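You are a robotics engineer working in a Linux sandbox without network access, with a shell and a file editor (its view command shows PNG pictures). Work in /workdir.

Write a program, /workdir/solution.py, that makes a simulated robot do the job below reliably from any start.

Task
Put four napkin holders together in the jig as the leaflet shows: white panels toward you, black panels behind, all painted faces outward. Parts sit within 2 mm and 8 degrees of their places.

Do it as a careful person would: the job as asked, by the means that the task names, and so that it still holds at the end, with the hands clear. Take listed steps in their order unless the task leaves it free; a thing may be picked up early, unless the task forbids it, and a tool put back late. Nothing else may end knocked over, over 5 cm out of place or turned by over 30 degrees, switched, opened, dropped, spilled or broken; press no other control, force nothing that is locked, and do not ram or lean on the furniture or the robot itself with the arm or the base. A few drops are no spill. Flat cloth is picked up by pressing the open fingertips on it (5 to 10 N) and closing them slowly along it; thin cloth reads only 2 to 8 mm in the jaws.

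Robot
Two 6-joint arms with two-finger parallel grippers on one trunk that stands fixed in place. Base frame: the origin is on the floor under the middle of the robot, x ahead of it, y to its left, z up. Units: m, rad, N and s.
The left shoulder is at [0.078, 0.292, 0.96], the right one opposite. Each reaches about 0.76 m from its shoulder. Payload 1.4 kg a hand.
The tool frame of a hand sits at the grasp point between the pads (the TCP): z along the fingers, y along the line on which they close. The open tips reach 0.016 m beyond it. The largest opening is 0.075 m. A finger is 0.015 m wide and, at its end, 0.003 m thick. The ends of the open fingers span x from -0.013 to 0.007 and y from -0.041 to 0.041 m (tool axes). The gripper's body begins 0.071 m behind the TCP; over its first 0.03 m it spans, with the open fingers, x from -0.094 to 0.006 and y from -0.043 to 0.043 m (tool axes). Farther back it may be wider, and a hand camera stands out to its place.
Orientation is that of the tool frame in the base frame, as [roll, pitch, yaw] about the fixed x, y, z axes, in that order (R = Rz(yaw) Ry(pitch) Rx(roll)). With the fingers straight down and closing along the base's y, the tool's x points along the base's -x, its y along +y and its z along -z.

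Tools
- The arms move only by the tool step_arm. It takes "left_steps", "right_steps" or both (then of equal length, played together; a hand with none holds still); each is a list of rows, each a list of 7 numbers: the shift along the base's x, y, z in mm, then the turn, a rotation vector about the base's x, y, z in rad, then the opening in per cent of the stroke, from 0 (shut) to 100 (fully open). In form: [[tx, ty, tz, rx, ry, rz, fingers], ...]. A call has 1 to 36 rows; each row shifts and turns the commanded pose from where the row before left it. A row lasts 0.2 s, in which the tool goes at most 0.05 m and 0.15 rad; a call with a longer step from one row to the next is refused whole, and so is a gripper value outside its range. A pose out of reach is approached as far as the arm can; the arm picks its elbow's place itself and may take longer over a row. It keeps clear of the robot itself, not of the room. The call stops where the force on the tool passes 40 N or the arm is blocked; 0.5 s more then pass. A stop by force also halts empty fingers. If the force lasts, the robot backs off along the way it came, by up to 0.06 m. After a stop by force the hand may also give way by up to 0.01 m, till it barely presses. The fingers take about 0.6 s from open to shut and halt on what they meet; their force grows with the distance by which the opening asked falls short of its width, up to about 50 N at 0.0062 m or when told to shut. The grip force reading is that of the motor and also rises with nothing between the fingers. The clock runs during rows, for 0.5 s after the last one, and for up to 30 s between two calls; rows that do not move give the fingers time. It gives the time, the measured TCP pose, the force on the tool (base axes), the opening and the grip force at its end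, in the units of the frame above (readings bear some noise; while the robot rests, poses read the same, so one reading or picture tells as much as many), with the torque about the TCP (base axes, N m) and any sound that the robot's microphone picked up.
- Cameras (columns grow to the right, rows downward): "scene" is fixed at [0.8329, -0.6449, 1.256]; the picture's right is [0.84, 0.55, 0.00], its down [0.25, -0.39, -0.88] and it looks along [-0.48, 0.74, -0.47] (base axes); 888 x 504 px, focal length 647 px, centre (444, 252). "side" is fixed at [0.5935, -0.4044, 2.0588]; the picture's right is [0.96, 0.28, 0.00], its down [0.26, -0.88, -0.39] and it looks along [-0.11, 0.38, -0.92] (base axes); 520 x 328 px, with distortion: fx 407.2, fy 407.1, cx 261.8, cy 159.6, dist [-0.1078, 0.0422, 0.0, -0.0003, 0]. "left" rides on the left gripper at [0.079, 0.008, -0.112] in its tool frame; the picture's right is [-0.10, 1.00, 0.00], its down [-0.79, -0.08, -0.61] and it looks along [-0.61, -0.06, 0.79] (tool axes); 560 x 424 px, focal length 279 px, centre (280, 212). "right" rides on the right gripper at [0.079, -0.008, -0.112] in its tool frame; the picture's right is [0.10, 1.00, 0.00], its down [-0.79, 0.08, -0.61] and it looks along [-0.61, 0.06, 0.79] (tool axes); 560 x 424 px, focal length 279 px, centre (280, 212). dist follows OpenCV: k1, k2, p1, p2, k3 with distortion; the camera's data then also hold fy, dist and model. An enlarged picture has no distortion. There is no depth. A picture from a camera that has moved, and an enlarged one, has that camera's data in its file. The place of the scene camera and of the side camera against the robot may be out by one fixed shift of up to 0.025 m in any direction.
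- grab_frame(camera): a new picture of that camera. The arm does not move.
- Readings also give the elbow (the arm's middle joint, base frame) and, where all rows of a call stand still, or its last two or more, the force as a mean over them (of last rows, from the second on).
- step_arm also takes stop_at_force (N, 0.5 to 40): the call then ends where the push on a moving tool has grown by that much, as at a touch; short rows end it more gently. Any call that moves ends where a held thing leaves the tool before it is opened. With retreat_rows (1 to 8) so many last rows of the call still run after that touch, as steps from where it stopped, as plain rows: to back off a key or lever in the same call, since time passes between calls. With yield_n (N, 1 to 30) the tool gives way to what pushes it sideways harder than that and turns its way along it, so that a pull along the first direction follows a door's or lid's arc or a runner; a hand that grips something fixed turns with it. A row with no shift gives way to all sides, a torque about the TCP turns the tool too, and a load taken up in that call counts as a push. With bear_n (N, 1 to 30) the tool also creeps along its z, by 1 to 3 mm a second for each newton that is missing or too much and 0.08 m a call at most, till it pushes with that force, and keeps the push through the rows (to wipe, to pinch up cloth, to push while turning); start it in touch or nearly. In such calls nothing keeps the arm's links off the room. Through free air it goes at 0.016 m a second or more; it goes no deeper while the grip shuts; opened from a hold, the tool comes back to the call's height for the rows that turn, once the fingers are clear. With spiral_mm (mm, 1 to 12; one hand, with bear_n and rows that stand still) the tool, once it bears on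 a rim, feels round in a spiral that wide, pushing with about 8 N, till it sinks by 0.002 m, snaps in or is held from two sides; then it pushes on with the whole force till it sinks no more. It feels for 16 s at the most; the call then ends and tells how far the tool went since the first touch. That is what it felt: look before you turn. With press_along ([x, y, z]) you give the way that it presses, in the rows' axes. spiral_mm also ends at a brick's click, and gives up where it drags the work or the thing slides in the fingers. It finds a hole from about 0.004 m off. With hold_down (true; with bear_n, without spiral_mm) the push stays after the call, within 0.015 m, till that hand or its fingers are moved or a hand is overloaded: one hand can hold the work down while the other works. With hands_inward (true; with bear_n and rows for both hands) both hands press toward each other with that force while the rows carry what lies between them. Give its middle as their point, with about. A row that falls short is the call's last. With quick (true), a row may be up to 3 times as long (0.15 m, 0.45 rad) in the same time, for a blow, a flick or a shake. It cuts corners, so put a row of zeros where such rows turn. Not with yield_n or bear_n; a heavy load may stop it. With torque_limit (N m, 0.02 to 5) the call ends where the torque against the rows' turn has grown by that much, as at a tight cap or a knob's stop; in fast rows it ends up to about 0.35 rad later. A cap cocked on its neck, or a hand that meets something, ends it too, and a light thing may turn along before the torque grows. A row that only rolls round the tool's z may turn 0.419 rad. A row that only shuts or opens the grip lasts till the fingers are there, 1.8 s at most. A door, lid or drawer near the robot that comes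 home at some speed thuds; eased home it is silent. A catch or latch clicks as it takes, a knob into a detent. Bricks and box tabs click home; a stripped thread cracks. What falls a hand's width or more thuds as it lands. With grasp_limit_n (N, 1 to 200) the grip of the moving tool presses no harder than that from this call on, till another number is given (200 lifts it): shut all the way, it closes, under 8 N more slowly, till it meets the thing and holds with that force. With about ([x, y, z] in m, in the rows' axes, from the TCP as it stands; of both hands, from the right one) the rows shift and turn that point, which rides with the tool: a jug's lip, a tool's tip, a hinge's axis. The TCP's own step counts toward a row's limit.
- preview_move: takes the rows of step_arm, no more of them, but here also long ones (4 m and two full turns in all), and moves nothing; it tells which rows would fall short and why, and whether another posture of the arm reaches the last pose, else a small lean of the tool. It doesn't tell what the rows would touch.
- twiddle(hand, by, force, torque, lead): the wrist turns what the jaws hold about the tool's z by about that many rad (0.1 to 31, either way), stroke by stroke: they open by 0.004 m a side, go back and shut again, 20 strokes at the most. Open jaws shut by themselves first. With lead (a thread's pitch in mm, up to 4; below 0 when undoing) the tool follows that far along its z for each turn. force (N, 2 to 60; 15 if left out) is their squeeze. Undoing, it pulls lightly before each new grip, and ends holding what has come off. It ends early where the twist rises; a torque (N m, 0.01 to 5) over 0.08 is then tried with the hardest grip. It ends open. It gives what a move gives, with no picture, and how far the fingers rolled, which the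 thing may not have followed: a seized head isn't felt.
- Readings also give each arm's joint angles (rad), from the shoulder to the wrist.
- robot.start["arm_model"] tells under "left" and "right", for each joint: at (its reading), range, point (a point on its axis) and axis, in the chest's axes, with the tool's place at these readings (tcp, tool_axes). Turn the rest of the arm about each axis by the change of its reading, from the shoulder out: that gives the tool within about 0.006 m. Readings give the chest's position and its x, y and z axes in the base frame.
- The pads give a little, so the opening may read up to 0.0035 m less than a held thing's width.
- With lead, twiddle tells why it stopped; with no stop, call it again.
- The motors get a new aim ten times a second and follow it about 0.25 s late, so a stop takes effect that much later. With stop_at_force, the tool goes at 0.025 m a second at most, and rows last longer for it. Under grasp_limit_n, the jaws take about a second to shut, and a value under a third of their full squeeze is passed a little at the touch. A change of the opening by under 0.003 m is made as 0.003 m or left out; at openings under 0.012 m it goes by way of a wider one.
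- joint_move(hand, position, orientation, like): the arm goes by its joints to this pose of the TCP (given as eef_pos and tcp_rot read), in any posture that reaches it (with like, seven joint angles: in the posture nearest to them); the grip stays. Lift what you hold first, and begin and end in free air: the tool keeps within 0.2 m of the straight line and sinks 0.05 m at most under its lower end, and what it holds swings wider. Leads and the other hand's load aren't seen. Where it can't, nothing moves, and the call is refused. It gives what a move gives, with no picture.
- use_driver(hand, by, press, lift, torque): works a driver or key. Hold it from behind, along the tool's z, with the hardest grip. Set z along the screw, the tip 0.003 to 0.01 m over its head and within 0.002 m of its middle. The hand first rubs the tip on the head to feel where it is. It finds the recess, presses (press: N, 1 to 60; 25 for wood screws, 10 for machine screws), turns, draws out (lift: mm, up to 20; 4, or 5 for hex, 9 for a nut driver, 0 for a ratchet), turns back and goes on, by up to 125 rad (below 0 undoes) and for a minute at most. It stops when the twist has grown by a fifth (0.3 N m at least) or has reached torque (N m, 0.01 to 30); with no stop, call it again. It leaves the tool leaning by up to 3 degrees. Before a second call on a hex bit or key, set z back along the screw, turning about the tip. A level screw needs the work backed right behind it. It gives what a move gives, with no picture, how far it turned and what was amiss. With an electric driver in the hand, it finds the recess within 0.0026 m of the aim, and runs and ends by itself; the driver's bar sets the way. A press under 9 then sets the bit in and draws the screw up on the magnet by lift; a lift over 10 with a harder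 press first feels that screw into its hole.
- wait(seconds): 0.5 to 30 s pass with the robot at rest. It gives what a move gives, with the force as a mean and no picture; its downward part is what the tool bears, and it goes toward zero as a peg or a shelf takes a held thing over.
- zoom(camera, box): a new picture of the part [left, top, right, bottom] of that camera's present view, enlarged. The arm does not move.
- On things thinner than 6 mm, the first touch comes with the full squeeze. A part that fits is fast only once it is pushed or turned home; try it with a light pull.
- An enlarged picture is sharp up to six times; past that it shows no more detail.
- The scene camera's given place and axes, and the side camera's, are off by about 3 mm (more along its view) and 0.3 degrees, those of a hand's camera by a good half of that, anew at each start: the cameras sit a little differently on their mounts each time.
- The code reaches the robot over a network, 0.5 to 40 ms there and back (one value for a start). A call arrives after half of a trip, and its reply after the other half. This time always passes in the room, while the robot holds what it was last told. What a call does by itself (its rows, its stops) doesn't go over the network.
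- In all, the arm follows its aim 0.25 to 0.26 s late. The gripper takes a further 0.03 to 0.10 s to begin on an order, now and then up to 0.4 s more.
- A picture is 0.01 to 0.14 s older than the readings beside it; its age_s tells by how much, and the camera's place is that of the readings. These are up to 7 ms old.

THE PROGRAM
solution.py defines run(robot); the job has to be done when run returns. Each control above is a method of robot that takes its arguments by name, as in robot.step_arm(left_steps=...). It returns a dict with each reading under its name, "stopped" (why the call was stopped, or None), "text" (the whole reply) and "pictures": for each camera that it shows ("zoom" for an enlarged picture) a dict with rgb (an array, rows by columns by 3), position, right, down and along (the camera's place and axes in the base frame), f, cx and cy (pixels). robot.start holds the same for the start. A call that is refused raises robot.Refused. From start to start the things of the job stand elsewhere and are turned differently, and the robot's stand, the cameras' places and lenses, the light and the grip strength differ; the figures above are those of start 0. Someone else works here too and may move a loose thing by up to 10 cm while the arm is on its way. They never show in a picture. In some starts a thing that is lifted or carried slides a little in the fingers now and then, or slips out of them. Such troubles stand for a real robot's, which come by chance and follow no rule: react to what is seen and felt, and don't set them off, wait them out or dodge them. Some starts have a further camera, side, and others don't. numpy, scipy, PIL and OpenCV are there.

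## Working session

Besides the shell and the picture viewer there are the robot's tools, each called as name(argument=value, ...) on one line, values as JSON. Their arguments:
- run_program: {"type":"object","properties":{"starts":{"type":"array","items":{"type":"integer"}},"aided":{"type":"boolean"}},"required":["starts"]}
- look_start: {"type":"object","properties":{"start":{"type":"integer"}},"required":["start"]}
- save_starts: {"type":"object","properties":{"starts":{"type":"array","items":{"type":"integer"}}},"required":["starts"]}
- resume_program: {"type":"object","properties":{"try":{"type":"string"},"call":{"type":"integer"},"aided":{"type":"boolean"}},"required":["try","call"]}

Start 0 reads:
time_s: 0.0
left_eef_pos: [0.2807, 0.1826, 1.0252]
left_tcp_rot: [3.137, 0.004, 3.14]
left_ft_force: [-0.6, 0.3, -0.9]
left_moment: [0.01, 0.01, 0.04]
left_opening: 0.075
left_grasp_force: 0.1
left_joint angles: [0.421, 0.079, 0.0, 1.562, 1.499, 1.576, 0.419]
left_elbow: [0.0969, 0.2828, 1.223]
right_eef_pos: [0.2924, -0.409, 0.955]
right_tcp_rot: [-3.133, -0.005, 3.139]
right_ft_force: [1.0, 0.5, -0.8]
right_moment: [0.02, 0.0, 0.01]
right_opening: 0.075
right_grasp_force: 0.0
right_joint angles: [-0.37, 0.101, 0.0, 1.819, 1.222, 1.581, -0.368]
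right_elbow: [0.1042, -0.317, 1.2229]
chest position: [-0.0, -0.0, 0.96]
chest axes: [[1.0, 0.0004, 0.0], [-0.0004, 1.0, 0.0], [0.0, 0.0, 1.0]]
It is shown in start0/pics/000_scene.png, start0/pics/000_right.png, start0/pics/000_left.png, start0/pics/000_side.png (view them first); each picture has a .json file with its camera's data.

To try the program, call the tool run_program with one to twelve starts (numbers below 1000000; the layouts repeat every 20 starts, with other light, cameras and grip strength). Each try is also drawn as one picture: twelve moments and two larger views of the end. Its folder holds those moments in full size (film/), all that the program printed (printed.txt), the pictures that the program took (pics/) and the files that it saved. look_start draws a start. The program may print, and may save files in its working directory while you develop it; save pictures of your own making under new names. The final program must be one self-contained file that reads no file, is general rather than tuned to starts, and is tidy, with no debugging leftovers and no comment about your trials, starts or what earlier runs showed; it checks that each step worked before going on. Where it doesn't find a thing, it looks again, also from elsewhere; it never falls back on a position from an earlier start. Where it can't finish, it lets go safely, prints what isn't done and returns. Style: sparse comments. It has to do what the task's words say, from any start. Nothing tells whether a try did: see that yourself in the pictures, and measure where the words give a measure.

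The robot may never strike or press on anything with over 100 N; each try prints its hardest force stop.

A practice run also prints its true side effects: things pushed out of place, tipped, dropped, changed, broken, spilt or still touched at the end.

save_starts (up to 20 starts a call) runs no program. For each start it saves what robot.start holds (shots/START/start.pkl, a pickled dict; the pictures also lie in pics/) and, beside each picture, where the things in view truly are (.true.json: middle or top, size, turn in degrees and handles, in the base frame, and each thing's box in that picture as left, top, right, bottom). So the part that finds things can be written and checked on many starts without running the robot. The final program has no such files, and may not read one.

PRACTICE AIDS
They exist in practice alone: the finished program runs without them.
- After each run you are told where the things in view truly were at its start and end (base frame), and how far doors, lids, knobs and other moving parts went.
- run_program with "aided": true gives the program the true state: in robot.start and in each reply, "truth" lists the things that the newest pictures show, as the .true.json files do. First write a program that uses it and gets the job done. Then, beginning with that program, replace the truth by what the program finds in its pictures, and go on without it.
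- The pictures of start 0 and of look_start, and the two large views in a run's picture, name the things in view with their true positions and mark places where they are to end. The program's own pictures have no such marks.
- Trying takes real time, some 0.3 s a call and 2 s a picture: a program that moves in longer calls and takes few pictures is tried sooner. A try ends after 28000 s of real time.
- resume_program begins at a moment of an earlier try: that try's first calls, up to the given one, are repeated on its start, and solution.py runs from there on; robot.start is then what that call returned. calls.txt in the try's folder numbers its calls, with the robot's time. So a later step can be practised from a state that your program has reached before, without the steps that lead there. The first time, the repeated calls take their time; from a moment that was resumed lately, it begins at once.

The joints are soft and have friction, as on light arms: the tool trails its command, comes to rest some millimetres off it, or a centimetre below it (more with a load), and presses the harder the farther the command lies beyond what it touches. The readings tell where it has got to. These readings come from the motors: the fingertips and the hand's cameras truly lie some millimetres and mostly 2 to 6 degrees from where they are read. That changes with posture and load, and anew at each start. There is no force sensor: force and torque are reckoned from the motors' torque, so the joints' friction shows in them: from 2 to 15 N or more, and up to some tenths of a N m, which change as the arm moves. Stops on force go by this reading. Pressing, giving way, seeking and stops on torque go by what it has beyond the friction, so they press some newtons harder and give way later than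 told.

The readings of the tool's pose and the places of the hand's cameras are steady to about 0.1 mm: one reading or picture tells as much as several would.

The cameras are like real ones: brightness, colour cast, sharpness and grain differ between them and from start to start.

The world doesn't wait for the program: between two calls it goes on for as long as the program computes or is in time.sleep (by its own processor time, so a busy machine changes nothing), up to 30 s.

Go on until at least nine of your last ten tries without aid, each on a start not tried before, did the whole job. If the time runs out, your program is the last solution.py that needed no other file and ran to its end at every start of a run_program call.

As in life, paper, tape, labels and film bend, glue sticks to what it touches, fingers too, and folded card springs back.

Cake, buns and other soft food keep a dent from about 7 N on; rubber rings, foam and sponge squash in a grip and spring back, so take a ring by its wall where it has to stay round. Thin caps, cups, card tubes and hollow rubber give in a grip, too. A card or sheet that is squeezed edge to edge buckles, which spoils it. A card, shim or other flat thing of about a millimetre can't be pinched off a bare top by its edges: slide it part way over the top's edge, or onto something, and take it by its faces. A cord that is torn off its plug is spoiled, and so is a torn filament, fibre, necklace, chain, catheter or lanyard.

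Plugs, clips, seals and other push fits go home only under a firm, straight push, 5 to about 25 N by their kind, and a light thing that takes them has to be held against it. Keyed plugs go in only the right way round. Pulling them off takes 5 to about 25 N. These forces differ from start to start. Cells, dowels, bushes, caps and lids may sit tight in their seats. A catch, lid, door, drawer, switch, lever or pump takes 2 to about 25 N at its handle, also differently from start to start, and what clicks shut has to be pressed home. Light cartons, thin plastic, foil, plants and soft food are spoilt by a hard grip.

```bash
cd /workdir; ls -laR . | head -50; cat start0/pics/*.json; nproc; free -g
```

```text
.:
total 16
drwxr-xr-x  4 agent agent 4096 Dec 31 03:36 .
drwxr-xr-x 22 root  root  4096 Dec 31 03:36 ..
drwxr-xr-x  2 agent agent 4096 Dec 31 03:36 pics
drwxr-xr-x  3 agent agent 4096 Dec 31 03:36 start0

./pics:
total 8
drwxr-xr-x 2 agent agent 4096 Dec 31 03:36 .
drwxr-xr-x 4 agent agent 4096 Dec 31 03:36 ..

./start0:
total 12
drwxr-xr-x 3 agent agent 4096 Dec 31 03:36 .
drwxr-xr-x 4 agent agent 4096 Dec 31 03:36 ..
drwxr-xr-x 2 agent agent 4096 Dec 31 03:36 pics

./start0/pics:
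total 1556
drwxr-xr-x 2 agent agent   4096 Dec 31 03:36 .
drwxr-xr-x 3 agent agent   4096 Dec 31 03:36 ..
-rw-r--r-- 1 agent agent    199 Jan  1  1970 000_left.json
-rw-r--r-- 1 agent agent 332992 Jan  1  1970 000_left.png
-rw-r--r-- 1 agent agent    199 Jan  1  1970 000_right.json
-rw-r--r-- 1 agent agent 359183 Jan  1  1970 000_right.png
-rw-r--r-- 1 agent agent    197 Jan  1  1970 000_scene.json
-rw-r--r-- 1 agent agent 591017 Jan  1  1970 000_scene.png
-rw-r--r-- 1 agent agent    274 Jan  1  1970 000_side.json
-rw-r--r-- 1 agent agent 277583 Jan  1  1970 000_side.png
{"position": [0.2015, 0.1902, 1.1378], "right": [0.0983, 0.9951, 0.0031], "down": [0.7852, -0.0794, 0.6141], "along": [0.6114, -0.0579, -0.7892], "f": 278.9, "cx": 280.0, "cy": 212.0, "age_s": 0.028}{"position": [0.2137, -0.4154, 1.0673], "right": [-0.0961, 0.9953, -0.0098], "down": [0.7902, 0.0823, 0.6072], "along": [0.6052, 0.0506, -0.7945], "f": 278.9, "cx": 280.0, "cy": 212.0, "age_s": 0.05}{"position": [0.8329, -0.6449, 1.256], "right": [0.8381, 0.5455, 0.0], "down": [0.2543, -0.3907, -0.8847], "along": [-0.4826, 0.7415, -0.4661], "f": 646.9, "cx": 444.0, "cy": 252.0, "age_s": 0.053}{"position": [0.5935, -0.4044, 2.0588], "right": [0.9605, 0.2782, 0.0], "down": [0.2559, -0.8836, -0.3921], "along": [-0.1091, 0.3766, -0.9199], "f": 407.2, "cx": 261.8, "cy": 159.6, "fy": 407.1, "dist": [-0.1078, 0.0422, 0.0, -0.0003, 0], "model": "radial", "age_s": 0.054}2
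               total        used        free      shared  buff/cache   available
Mem:               3           0           3           0           0           3
Swap:              0           0           0
```

View /workdir/start0/pics/000_scene.png

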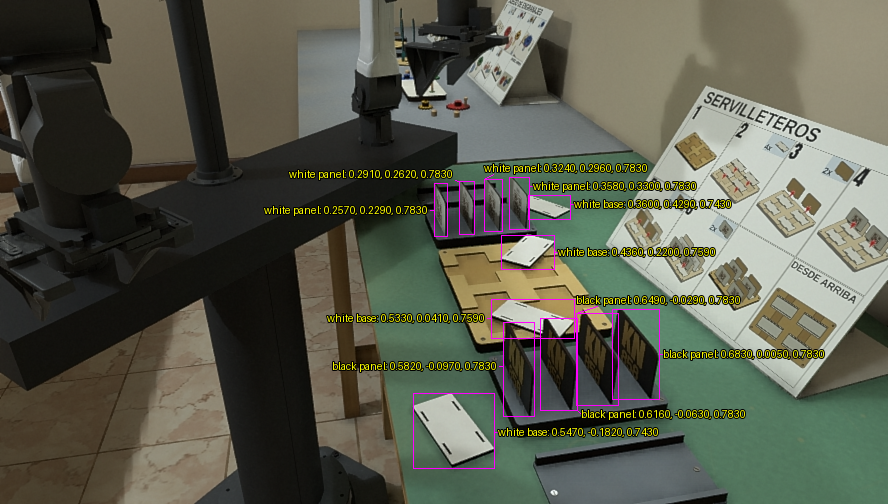

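View /workdir/start0/pics/000_right.png

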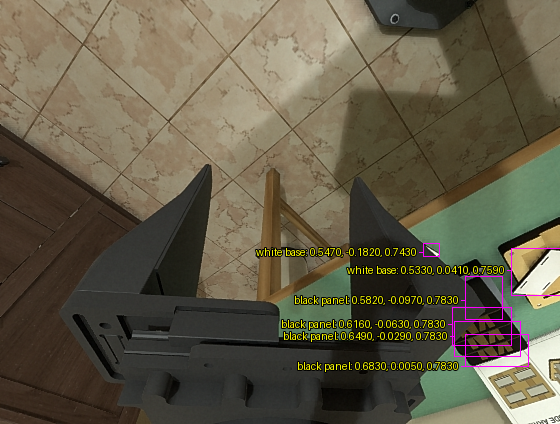

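View /workdir/start0/pics/000_left.png

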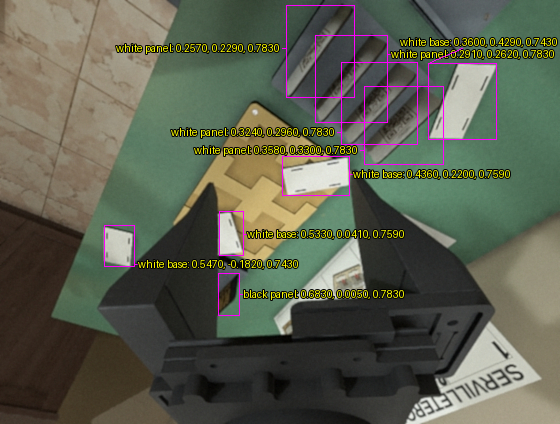

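View /workdir/start0/pics/000_side.png

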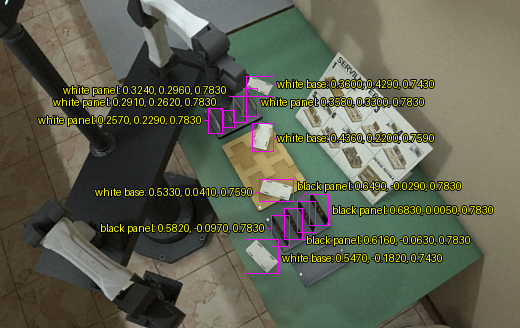

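save_starts(starts=[0,1,2,3,4,5,6,7,8,9,10,11,12,13,14,15,16,17,18,19])

```text
shots/0: start.pkl, pics/000_scene.true.json, pics/000_right.true.json, pics/000_left.true.json, pics/000_side.true.json
shots/1: start.pkl, pics/000_scene.true.json, pics/000_right.true.json, pics/000_left.true.json, pics/000_side.true.json
shots/2: start.pkl, pics/000_scene.true.json, pics/000_right.true.json, pics/000_left.true.json, pics/000_side.true.json
shots/3: start.pkl, pics/000_scene.true.json, pics/000_right.true.json, pics/000_left.true.json, pics/000_side.true.json
shots/4: start.pkl, pics/000_scene.true.json, pics/000_right.true.json, pics/000_left.true.json, pics/000_side.true.json
shots/5: start.pkl, pics/000_scene.true.json, pics/000_right.true.json, pics/000_left.true.json, pics/000_side.true.json
shots/6: start.pkl, pics/000_scene.true.json, pics/000_right.true.json, pics/000_left.true.json, pics/000_side.true.json
shots/7: start.pkl, pics/000_scene.true.json, pics/000_right.true.json, pics/000_left.true.json, pics/000_side.true.json
shots/8: start.pkl, pics/000_scene.true.json, pics/000_right.true.json, pics/000_left.true.json, pics/000_side.true.json
shots/9: start.pkl, pics/000_scene.true.json, pics/000_right.true.json, pics/000_left.true.json, pics/000_side.true.json
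shots/10: start.pkl, pics/000_scene.true.json, pics/000_right.true.json, pics/000_left.true.json, pics/000_side.true.json
shots/11: start.pkl, pics/000_scene.true.json, pics/000_right.true.json, pics/000_left.true.json, pics/000_side.true.json
shots/12: start.pkl, pics/000_scene.true.json, pics/000_right.true.json, pics/000_left.true.json, pics/000_side.true.json
shots/13: start.pkl, pics/000_scene.true.json, pics/000_right.true.json, pics/000_left.true.json, pics/000_side.true.json
shots/14: start.pkl, pics/000_scene.true.json, pics/000_right.true.json, pics/000_left.true.json, pics/000_side.true.json
shots/15: start.pkl, pics/000_scene.true.json, pics/000_right.true.json, pics/000_left.true.json, pics/000_side.true.json
shots/16: start.pkl, pics/000_scene.true.json, pics/000_right.true.json, pics/000_left.true.json, pics/000_side.true.json
shots/17: start.pkl, pics/000_scene.true.json, pics/000_right.true.json, pics/000_left.true.json, pics/000_side.true.json
shots/18: start.pkl, pics/000_scene.true.json, pics/000_right.true.json, pics/000_left.true.json, pics/000_side.true.json
shots/19: start.pkl, pics/000_scene.true.json, pics/000_right.true.json, pics/000_left.true.json, pics/000_side.true.json
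```

```bash
cd /workdir; ls -la shots/0 shots/0/pics; cat shots/0/pics/000_scene.true.json; python3 -c "
import pickle
s=pickle.load(open('shots/0/start.pkl','rb'))
for k,v in s.items():
    if k=='pictures':
        for c,p in v.items(): print(c,{a:(b if a!='rgb' else b.shape) for a,b in p.items()})
    else: print(k,':',v)
"; python3 --version; pip list 2>/dev/null
```

```text
shots/0:
total 3220
drwxr-xr-x  3 agent agent    4096 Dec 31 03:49 .
drwxr-xr-x 22 agent agent    4096 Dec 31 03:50 ..
drwxr-xr-x  2 agent agent    4096 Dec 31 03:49 pics
-rw-r--r--  1 agent agent 3284088 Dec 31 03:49 start.pkl

shots/0/pics:
total 1556
drwxr-xr-x 2 agent agent   4096 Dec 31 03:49 .
drwxr-xr-x 3 agent agent   4096 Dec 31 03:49 ..
-rw-r--r-- 1 agent agent    199 Jan  1  1970 000_left.json
-rw-r--r-- 1 agent agent 327086 Jan  1  1970 000_left.png
-rw-r--r-- 1 agent agent   1968 Jan  1  1970 000_left.true.json
-rw-r--r-- 1 agent agent    199 Jan  1  1970 000_right.json
-rw-r--r-- 1 agent agent 358414 Jan  1  1970 000_right.png
-rw-r--r-- 1 agent agent   1888 Jan  1  1970 000_right.true.json
-rw-r--r-- 1 agent agent    197 Jan  1  1970 000_scene.json
-rw-r--r-- 1 agent agent 591991 Jan  1  1970 000_scene.png
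-rw-r--r-- 1 agent agent   2062 Jan  1  1970 000_scene.true.json
-rw-r--r-- 1 agent agent    274 Jan  1  1970 000_side.json
-rw-r--r-- 1 agent agent 268931 Jan  1  1970 000_side.png
-rw-r--r-- 1 agent agent   2058 Jan  1  1970 000_side.true.json
{"time_s": 0.0, "things": [{"name": "white panel", "centre": [0.257, 0.229, 0.783], "size": [0.1, 0.003, 0.074], "yaw": -45.0, "tilt": 0, "foot_top_z": [0.746, 0.82], "box": [434, 183, 447, 236]}, {"name": "white panel", "centre": [0.291, 0.262, 0.783], "size": [0.1, 0.003, 0.074], "yaw": -45.0, "tilt": 0, "foot_top_z": [0.746, 0.82], "box": [459, 181, 474, 234]}, {"name": "white panel", "centre": [0.324, 0.296, 0.783], "size": [0.1, 0.003, 0.074], "yaw": -45.0, "tilt": 0, "foot_top_z": [0.746, 0.82], "box": [484, 179, 502, 231]}, {"name": "white panel", "centre": [0.358, 0.33, 0.783], "size": [0.1, 0.003, 0.074], "yaw": -45.0, "tilt": 0, "foot_top_z": [0.746, 0.82], "box": [509, 177, 529, 229]}, {"name": "white base", "centre": [0.36, 0.429, 0.743], "size": [0.1, 0.05, 0.006], "yaw": 169.0, "tilt": 0, "foot_top_z": [0.74, 0.745], "box": [528, 195, 570, 219]}, {"name": "white base", "centre": [0.436, 0.22, 0.759], "size": [0.1, 0.05, 0.006], "yaw": -88.0, "tilt": 0, "foot_top_z": [0.756, 0.761], "box": [501, 235, 554, 269]}, {"name": "black panel", "centre": [0.582, -0.097, 0.783], "size": [0.1, 0.004, 0.074], "yaw": -45.0, "tilt": 0, "foot_top_z": [0.746, 0.82], "box": [503, 322, 534, 416]}, {"name": "black panel", "centre": [0.616, -0.063, 0.783], "size": [0.1, 0.004, 0.074], "yaw": -45.0, "tilt": 0, "foot_top_z": [0.746, 0.82], "box": [540, 318, 577, 410]}, {"name": "black panel", "centre": [0.649, -0.029, 0.783], "size": [0.1, 0.004, 0.074], "yaw": -45.0, "tilt": 0, "foot_top_z": [0.746, 0.82], "box": [576, 313, 618, 405]}, {"name":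 "black panel", "centre": [0.683, 0.005, 0.783], "size": [0.1, 0.004, 0.074], "yaw": -45.0, "tilt": 0, "foot_top_z": [0.746, 0.82], "box": [612, 309, 659, 399]}, {"name": "white base", "centre": [0.533, 0.041, 0.759], "size": [0.1, 0.05, 0.006], "yaw": 179.0, "tilt": 0, "foot_top_z": [0.756, 0.762], "box": [491, 299, 574, 338]}, {"name": "white base", "centre": [0.547, -0.182, 0.743], "size": [0.1, 0.05, 0.006], "yaw": -30.0, "tilt": 0, "foot_top_z": [0.74, 0.745], "box": [413, 393, 494, 468]}]}stopped : None
text : time_s: 0.0
left_eef_pos: [0.2807, 0.1826, 1.0252]
left_tcp_rot: [3.137, 0.004, 3.14]
left_ft_force: [-0.6, 0.3, -0.9]
left_moment: [0.01, 0.01, 0.04]
left_opening: 0.075
left_grasp_force: 0.1
left_joint angles: [0.421, 0.079, 0.0, 1.562, 1.499, 1.576, 0.419]
left_elbow: [0.0969, 0.2828, 1.223]
right_eef_pos: [0.2924, -0.409, 0.955]
right_tcp_rot: [-3.133, -0.005, 3.139]
right_ft_force: [1.0, 0.5, -0.8]
right_moment: [0.02, 0.0, 0.01]
right_opening: 0.075
right_grasp_force: 0.0
right_joint angles: [-0.37, 0.101, 0.0, 1.819, 1.222, 1.581, -0.368]
right_elbow: [0.1042, -0.317, 1.2229]
chest position: [-0.0, -0.0, 0.96]
chest axes: [[1.0, 0.0004, 0.0], [-0.0004, 1.0, 0.0], [0.0, 0.0, 1.0]]
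time_s : 0.0
left_eef_pos : [0.2807, 0.1826, 1.0252]
left_tcp_rot : [3.137, 0.004, 3.14]
left_ft_force : [-0.6, 0.3, -0.9]
left_moment : [0.01, 0.01, 0.04]
left_opening : 0.075
left_grasp_force : 0.1
left_joint angles : [0.421, 0.079, 0.0, 1.562, 1.499, 1.576, 0.419]
left_elbow : [0.0969, 0.2828, 1.223]
right_eef_pos : [0.2924, -0.409, 0.955]
right_tcp_rot : [-3.133, -0.005, 3.139]
right_ft_force : [1.0, 0.5, -0.8]
right_moment : [0.02, 0.0, 0.01]
right_opening : 0.075
right_grasp_force : 0.0
right_joint angles : [-0.37, 0.101, 0.0, 1.819, 1.222, 1.581, -0.368]
right_elbow : [0.1042, -0.317, 1.2229]
chest position : [-0.0, -0.0, 0.96]
chest axes : [[1.0, 0.0004, 0.0], [-0.0004, 1.0, 0.0], [0.0, 0.0, 1.0]]
scene {'position': array([ 0.8329, -0.6449,  1.256 ]), 'right': array([0.8381, 0.5455, 0.    ]), 'down': array([ 0.2543, -0.3907, -0.8847]), 'along': array([-0.4826,  0.7415, -0.4661]), 'f': 646.9, 'cx': 444.0, 'cy': 252.0, 'age_s': 0.053, 'rgb': (504, 888, 3)}
right {'position': array([ 0.2137, -0.4154,  1.0673]), 'right': array([-0.0961,  0.9953, -0.0098]), 'down': array([0.7902, 0.0823, 0.6072]), 'along': array([ 0.6052,  0.0506, -0.7945]), 'f': 278.9, 'cx': 280.0, 'cy': 212.0, 'age_s': 0.05, 'rgb': (424, 560, 3)}
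left {'position': array([0.2015, 0.1902, 1.1378]), 'right': array([0.0983, 0.9951, 0.0031]), 'down': array([ 0.7852, -0.0794,  0.6141]), 'along': array([ 0.6114, -0.0579, -0.7892]), 'f': 278.9, 'cx': 280.0, 'cy': 212.0, 'age_s': 0.028, 'rgb': (424, 560, 3)}
side {'position': array([ 0.5935, -0.4044,  2.0588]), 'right': array([0.9605, 0.2782, 0.    ]), 'down': array([ 0.2559, -0.8836, -0.3921]), 'along': array([-0.1091,  0.3766, -0.9199]), 'f': 407.2, 'cx': 261.8, 'cy': 159.6, 'fy': 407.1, 'dist': array([-0.1078,  0.0422,  0.    , -0.0003,  0.    ]), 'model': 'radial', 'age_s': 0.054, 'rgb': (328, 520, 3)}
arm_model : {'left': {'at': [0.42062, 0.07924, 0.0, 1.56277, 1.49906, 1.57603, 0.41923], 'range': [[-2.58309, 3.01942], [-1.53589, 2.05949], [0.0, 0.0], [0.03491, 3.05433], [-1.53589, 1.53589], [0.03491, 3.10669], [-2.05949, 2.05949]], 'point': [[0.06, 0.3, -0.0409], [0.0782, 0.2918, 0.0], [0.0782, 0.2918, 0.0], [0.0973, 0.2833, 0.2632], [0.3243, 0.1818, 0.3056], [0.3604, 0.1656, 0.2316], [0.3244, 0.1819, 0.1963]], 'axis': [[0.0, 0.0, -1.0], [0.4083, 0.9129, 0.0], [0.0, 0.0, 0.0], [0.4083, 0.9129, 0.0], [0.4083, 0.9129, 0.0], [0.9129, -0.4083, 0.0007], [-0.0027, -0.0044, 1.0]], 'slides': [False, False, False, False, False, False, False], 'tcp': [0.2808, 0.1826, 0.0652], 'tool_axes': [[-1.0, 0.0013, -0.0027], [0.0013, 1.0, 0.0044], [0.0027, 0.0044, -1.0]]}, 'right': {'at': [-0.37036, 0.10158, 0.0, 1.81898, 1.2226, 1.58074, -0.36844], 'range': [[-2.58309, 3.01942], [-1.53589, 2.05949], [0.0, 0.0], [0.03491, 3.05433], [-1.53589, 1.53589], [0.03491, 3.10669], [-2.05949, 2.05949]], 'point': [[0.06, -0.3, -0.0409], [0.0787, -0.3072, 0.0], [0.0787, -0.3072, 0.0], [0.1036, -0.3169, 0.2626], [0.3374, -0.4076, 0.235], [0.3741, -0.4219, 0.161], [0.3371, -0.4079, 0.1257]], 'axis':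 [[0.0, 0.0, 1.0], [0.3619, 0.9322, 0.0], [0.0, 0.0, 0.0], [0.3619, 0.9322, 0.0], [0.3619, 0.9322, 0.0], [-0.9322, 0.3619, 0.0016], [-0.0051, -0.0087, -1.0]], 'slides': [False, False, False, False, False, False, False], 'tcp': [0.2924, -0.409, -0.005], 'tool_axes': [[-1.0, 0.0019, 0.0051], [0.0019, 1.0, -0.0087], [-0.0051, -0.0087, -1.0]]}}
Python 3.13.15
```

```bash
cd /workdir; python3 -c "
import numpy, scipy, cv2, PIL; print(numpy.__version__, scipy.__version__, cv2.__version__, PIL.__version__)
"; python3 -c "import matplotlib" ; python3 -c "import torch"; which gcc g++ cc; mkdir -p v; python3 -c "
import cv2, numpy as np
for g in range(5):
    ims=[cv2.imread(f'shots/{i}/pics/000_scene.png') for i in range(g*4,g*4+4)]
    print([i.shape for i in ims])
    cv2.imwrite(f'v/sc{g}.png',np.vstack([np.hstack(ims[:2]),np.hstack(ims[2:])]))
im=cv2.imread('shots/0/pics/000_scene.png')
cv2.imwrite('v/leaf.png',cv2.resize(im[70:410,590:888],None,fx=4,fy=4,interpolation=cv2.INTER_CUBIC))
"
```

```text
2.3.5 1.16.1 4.12.0 12.3.0
[(504, 888, 3), (504, 888, 3), (504, 888, 3), (504, 888, 3)]
[(504, 888, 3), (504, 888, 3), (504, 888, 3), (504, 888, 3)]
[(504, 888, 3), (504, 888, 3), (504, 888, 3), (504, 888, 3)]
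[(504, 888, 3), (504, 888, 3), (504, 888, 3), (504, 888, 3)]
[(504, 888, 3), (504, 888, 3), (504, 888, 3), (504, 888, 3)]Traceback (most recent call last):
  File "<string>", line 1, in <module>
    import matplotlib
ModuleNotFoundError: No module named 'matplotlib'
Traceback (most recent call last):
  File "<string>", line 1, in <module>
    import torch
ModuleNotFoundError: No module named 'torch'
which: no gcc in (/usr/local/sbin:/usr/local/bin:/usr/sbin:/usr/bin:/sbin:/bin)
which: no g++ in (/usr/local/sbin:/usr/local/bin:/usr/sbin:/usr/bin:/sbin:/bin)
which: no cc in (/usr/local/sbin:/usr/local/bin:/usr/sbin:/usr/bin:/sbin:/bin)
```

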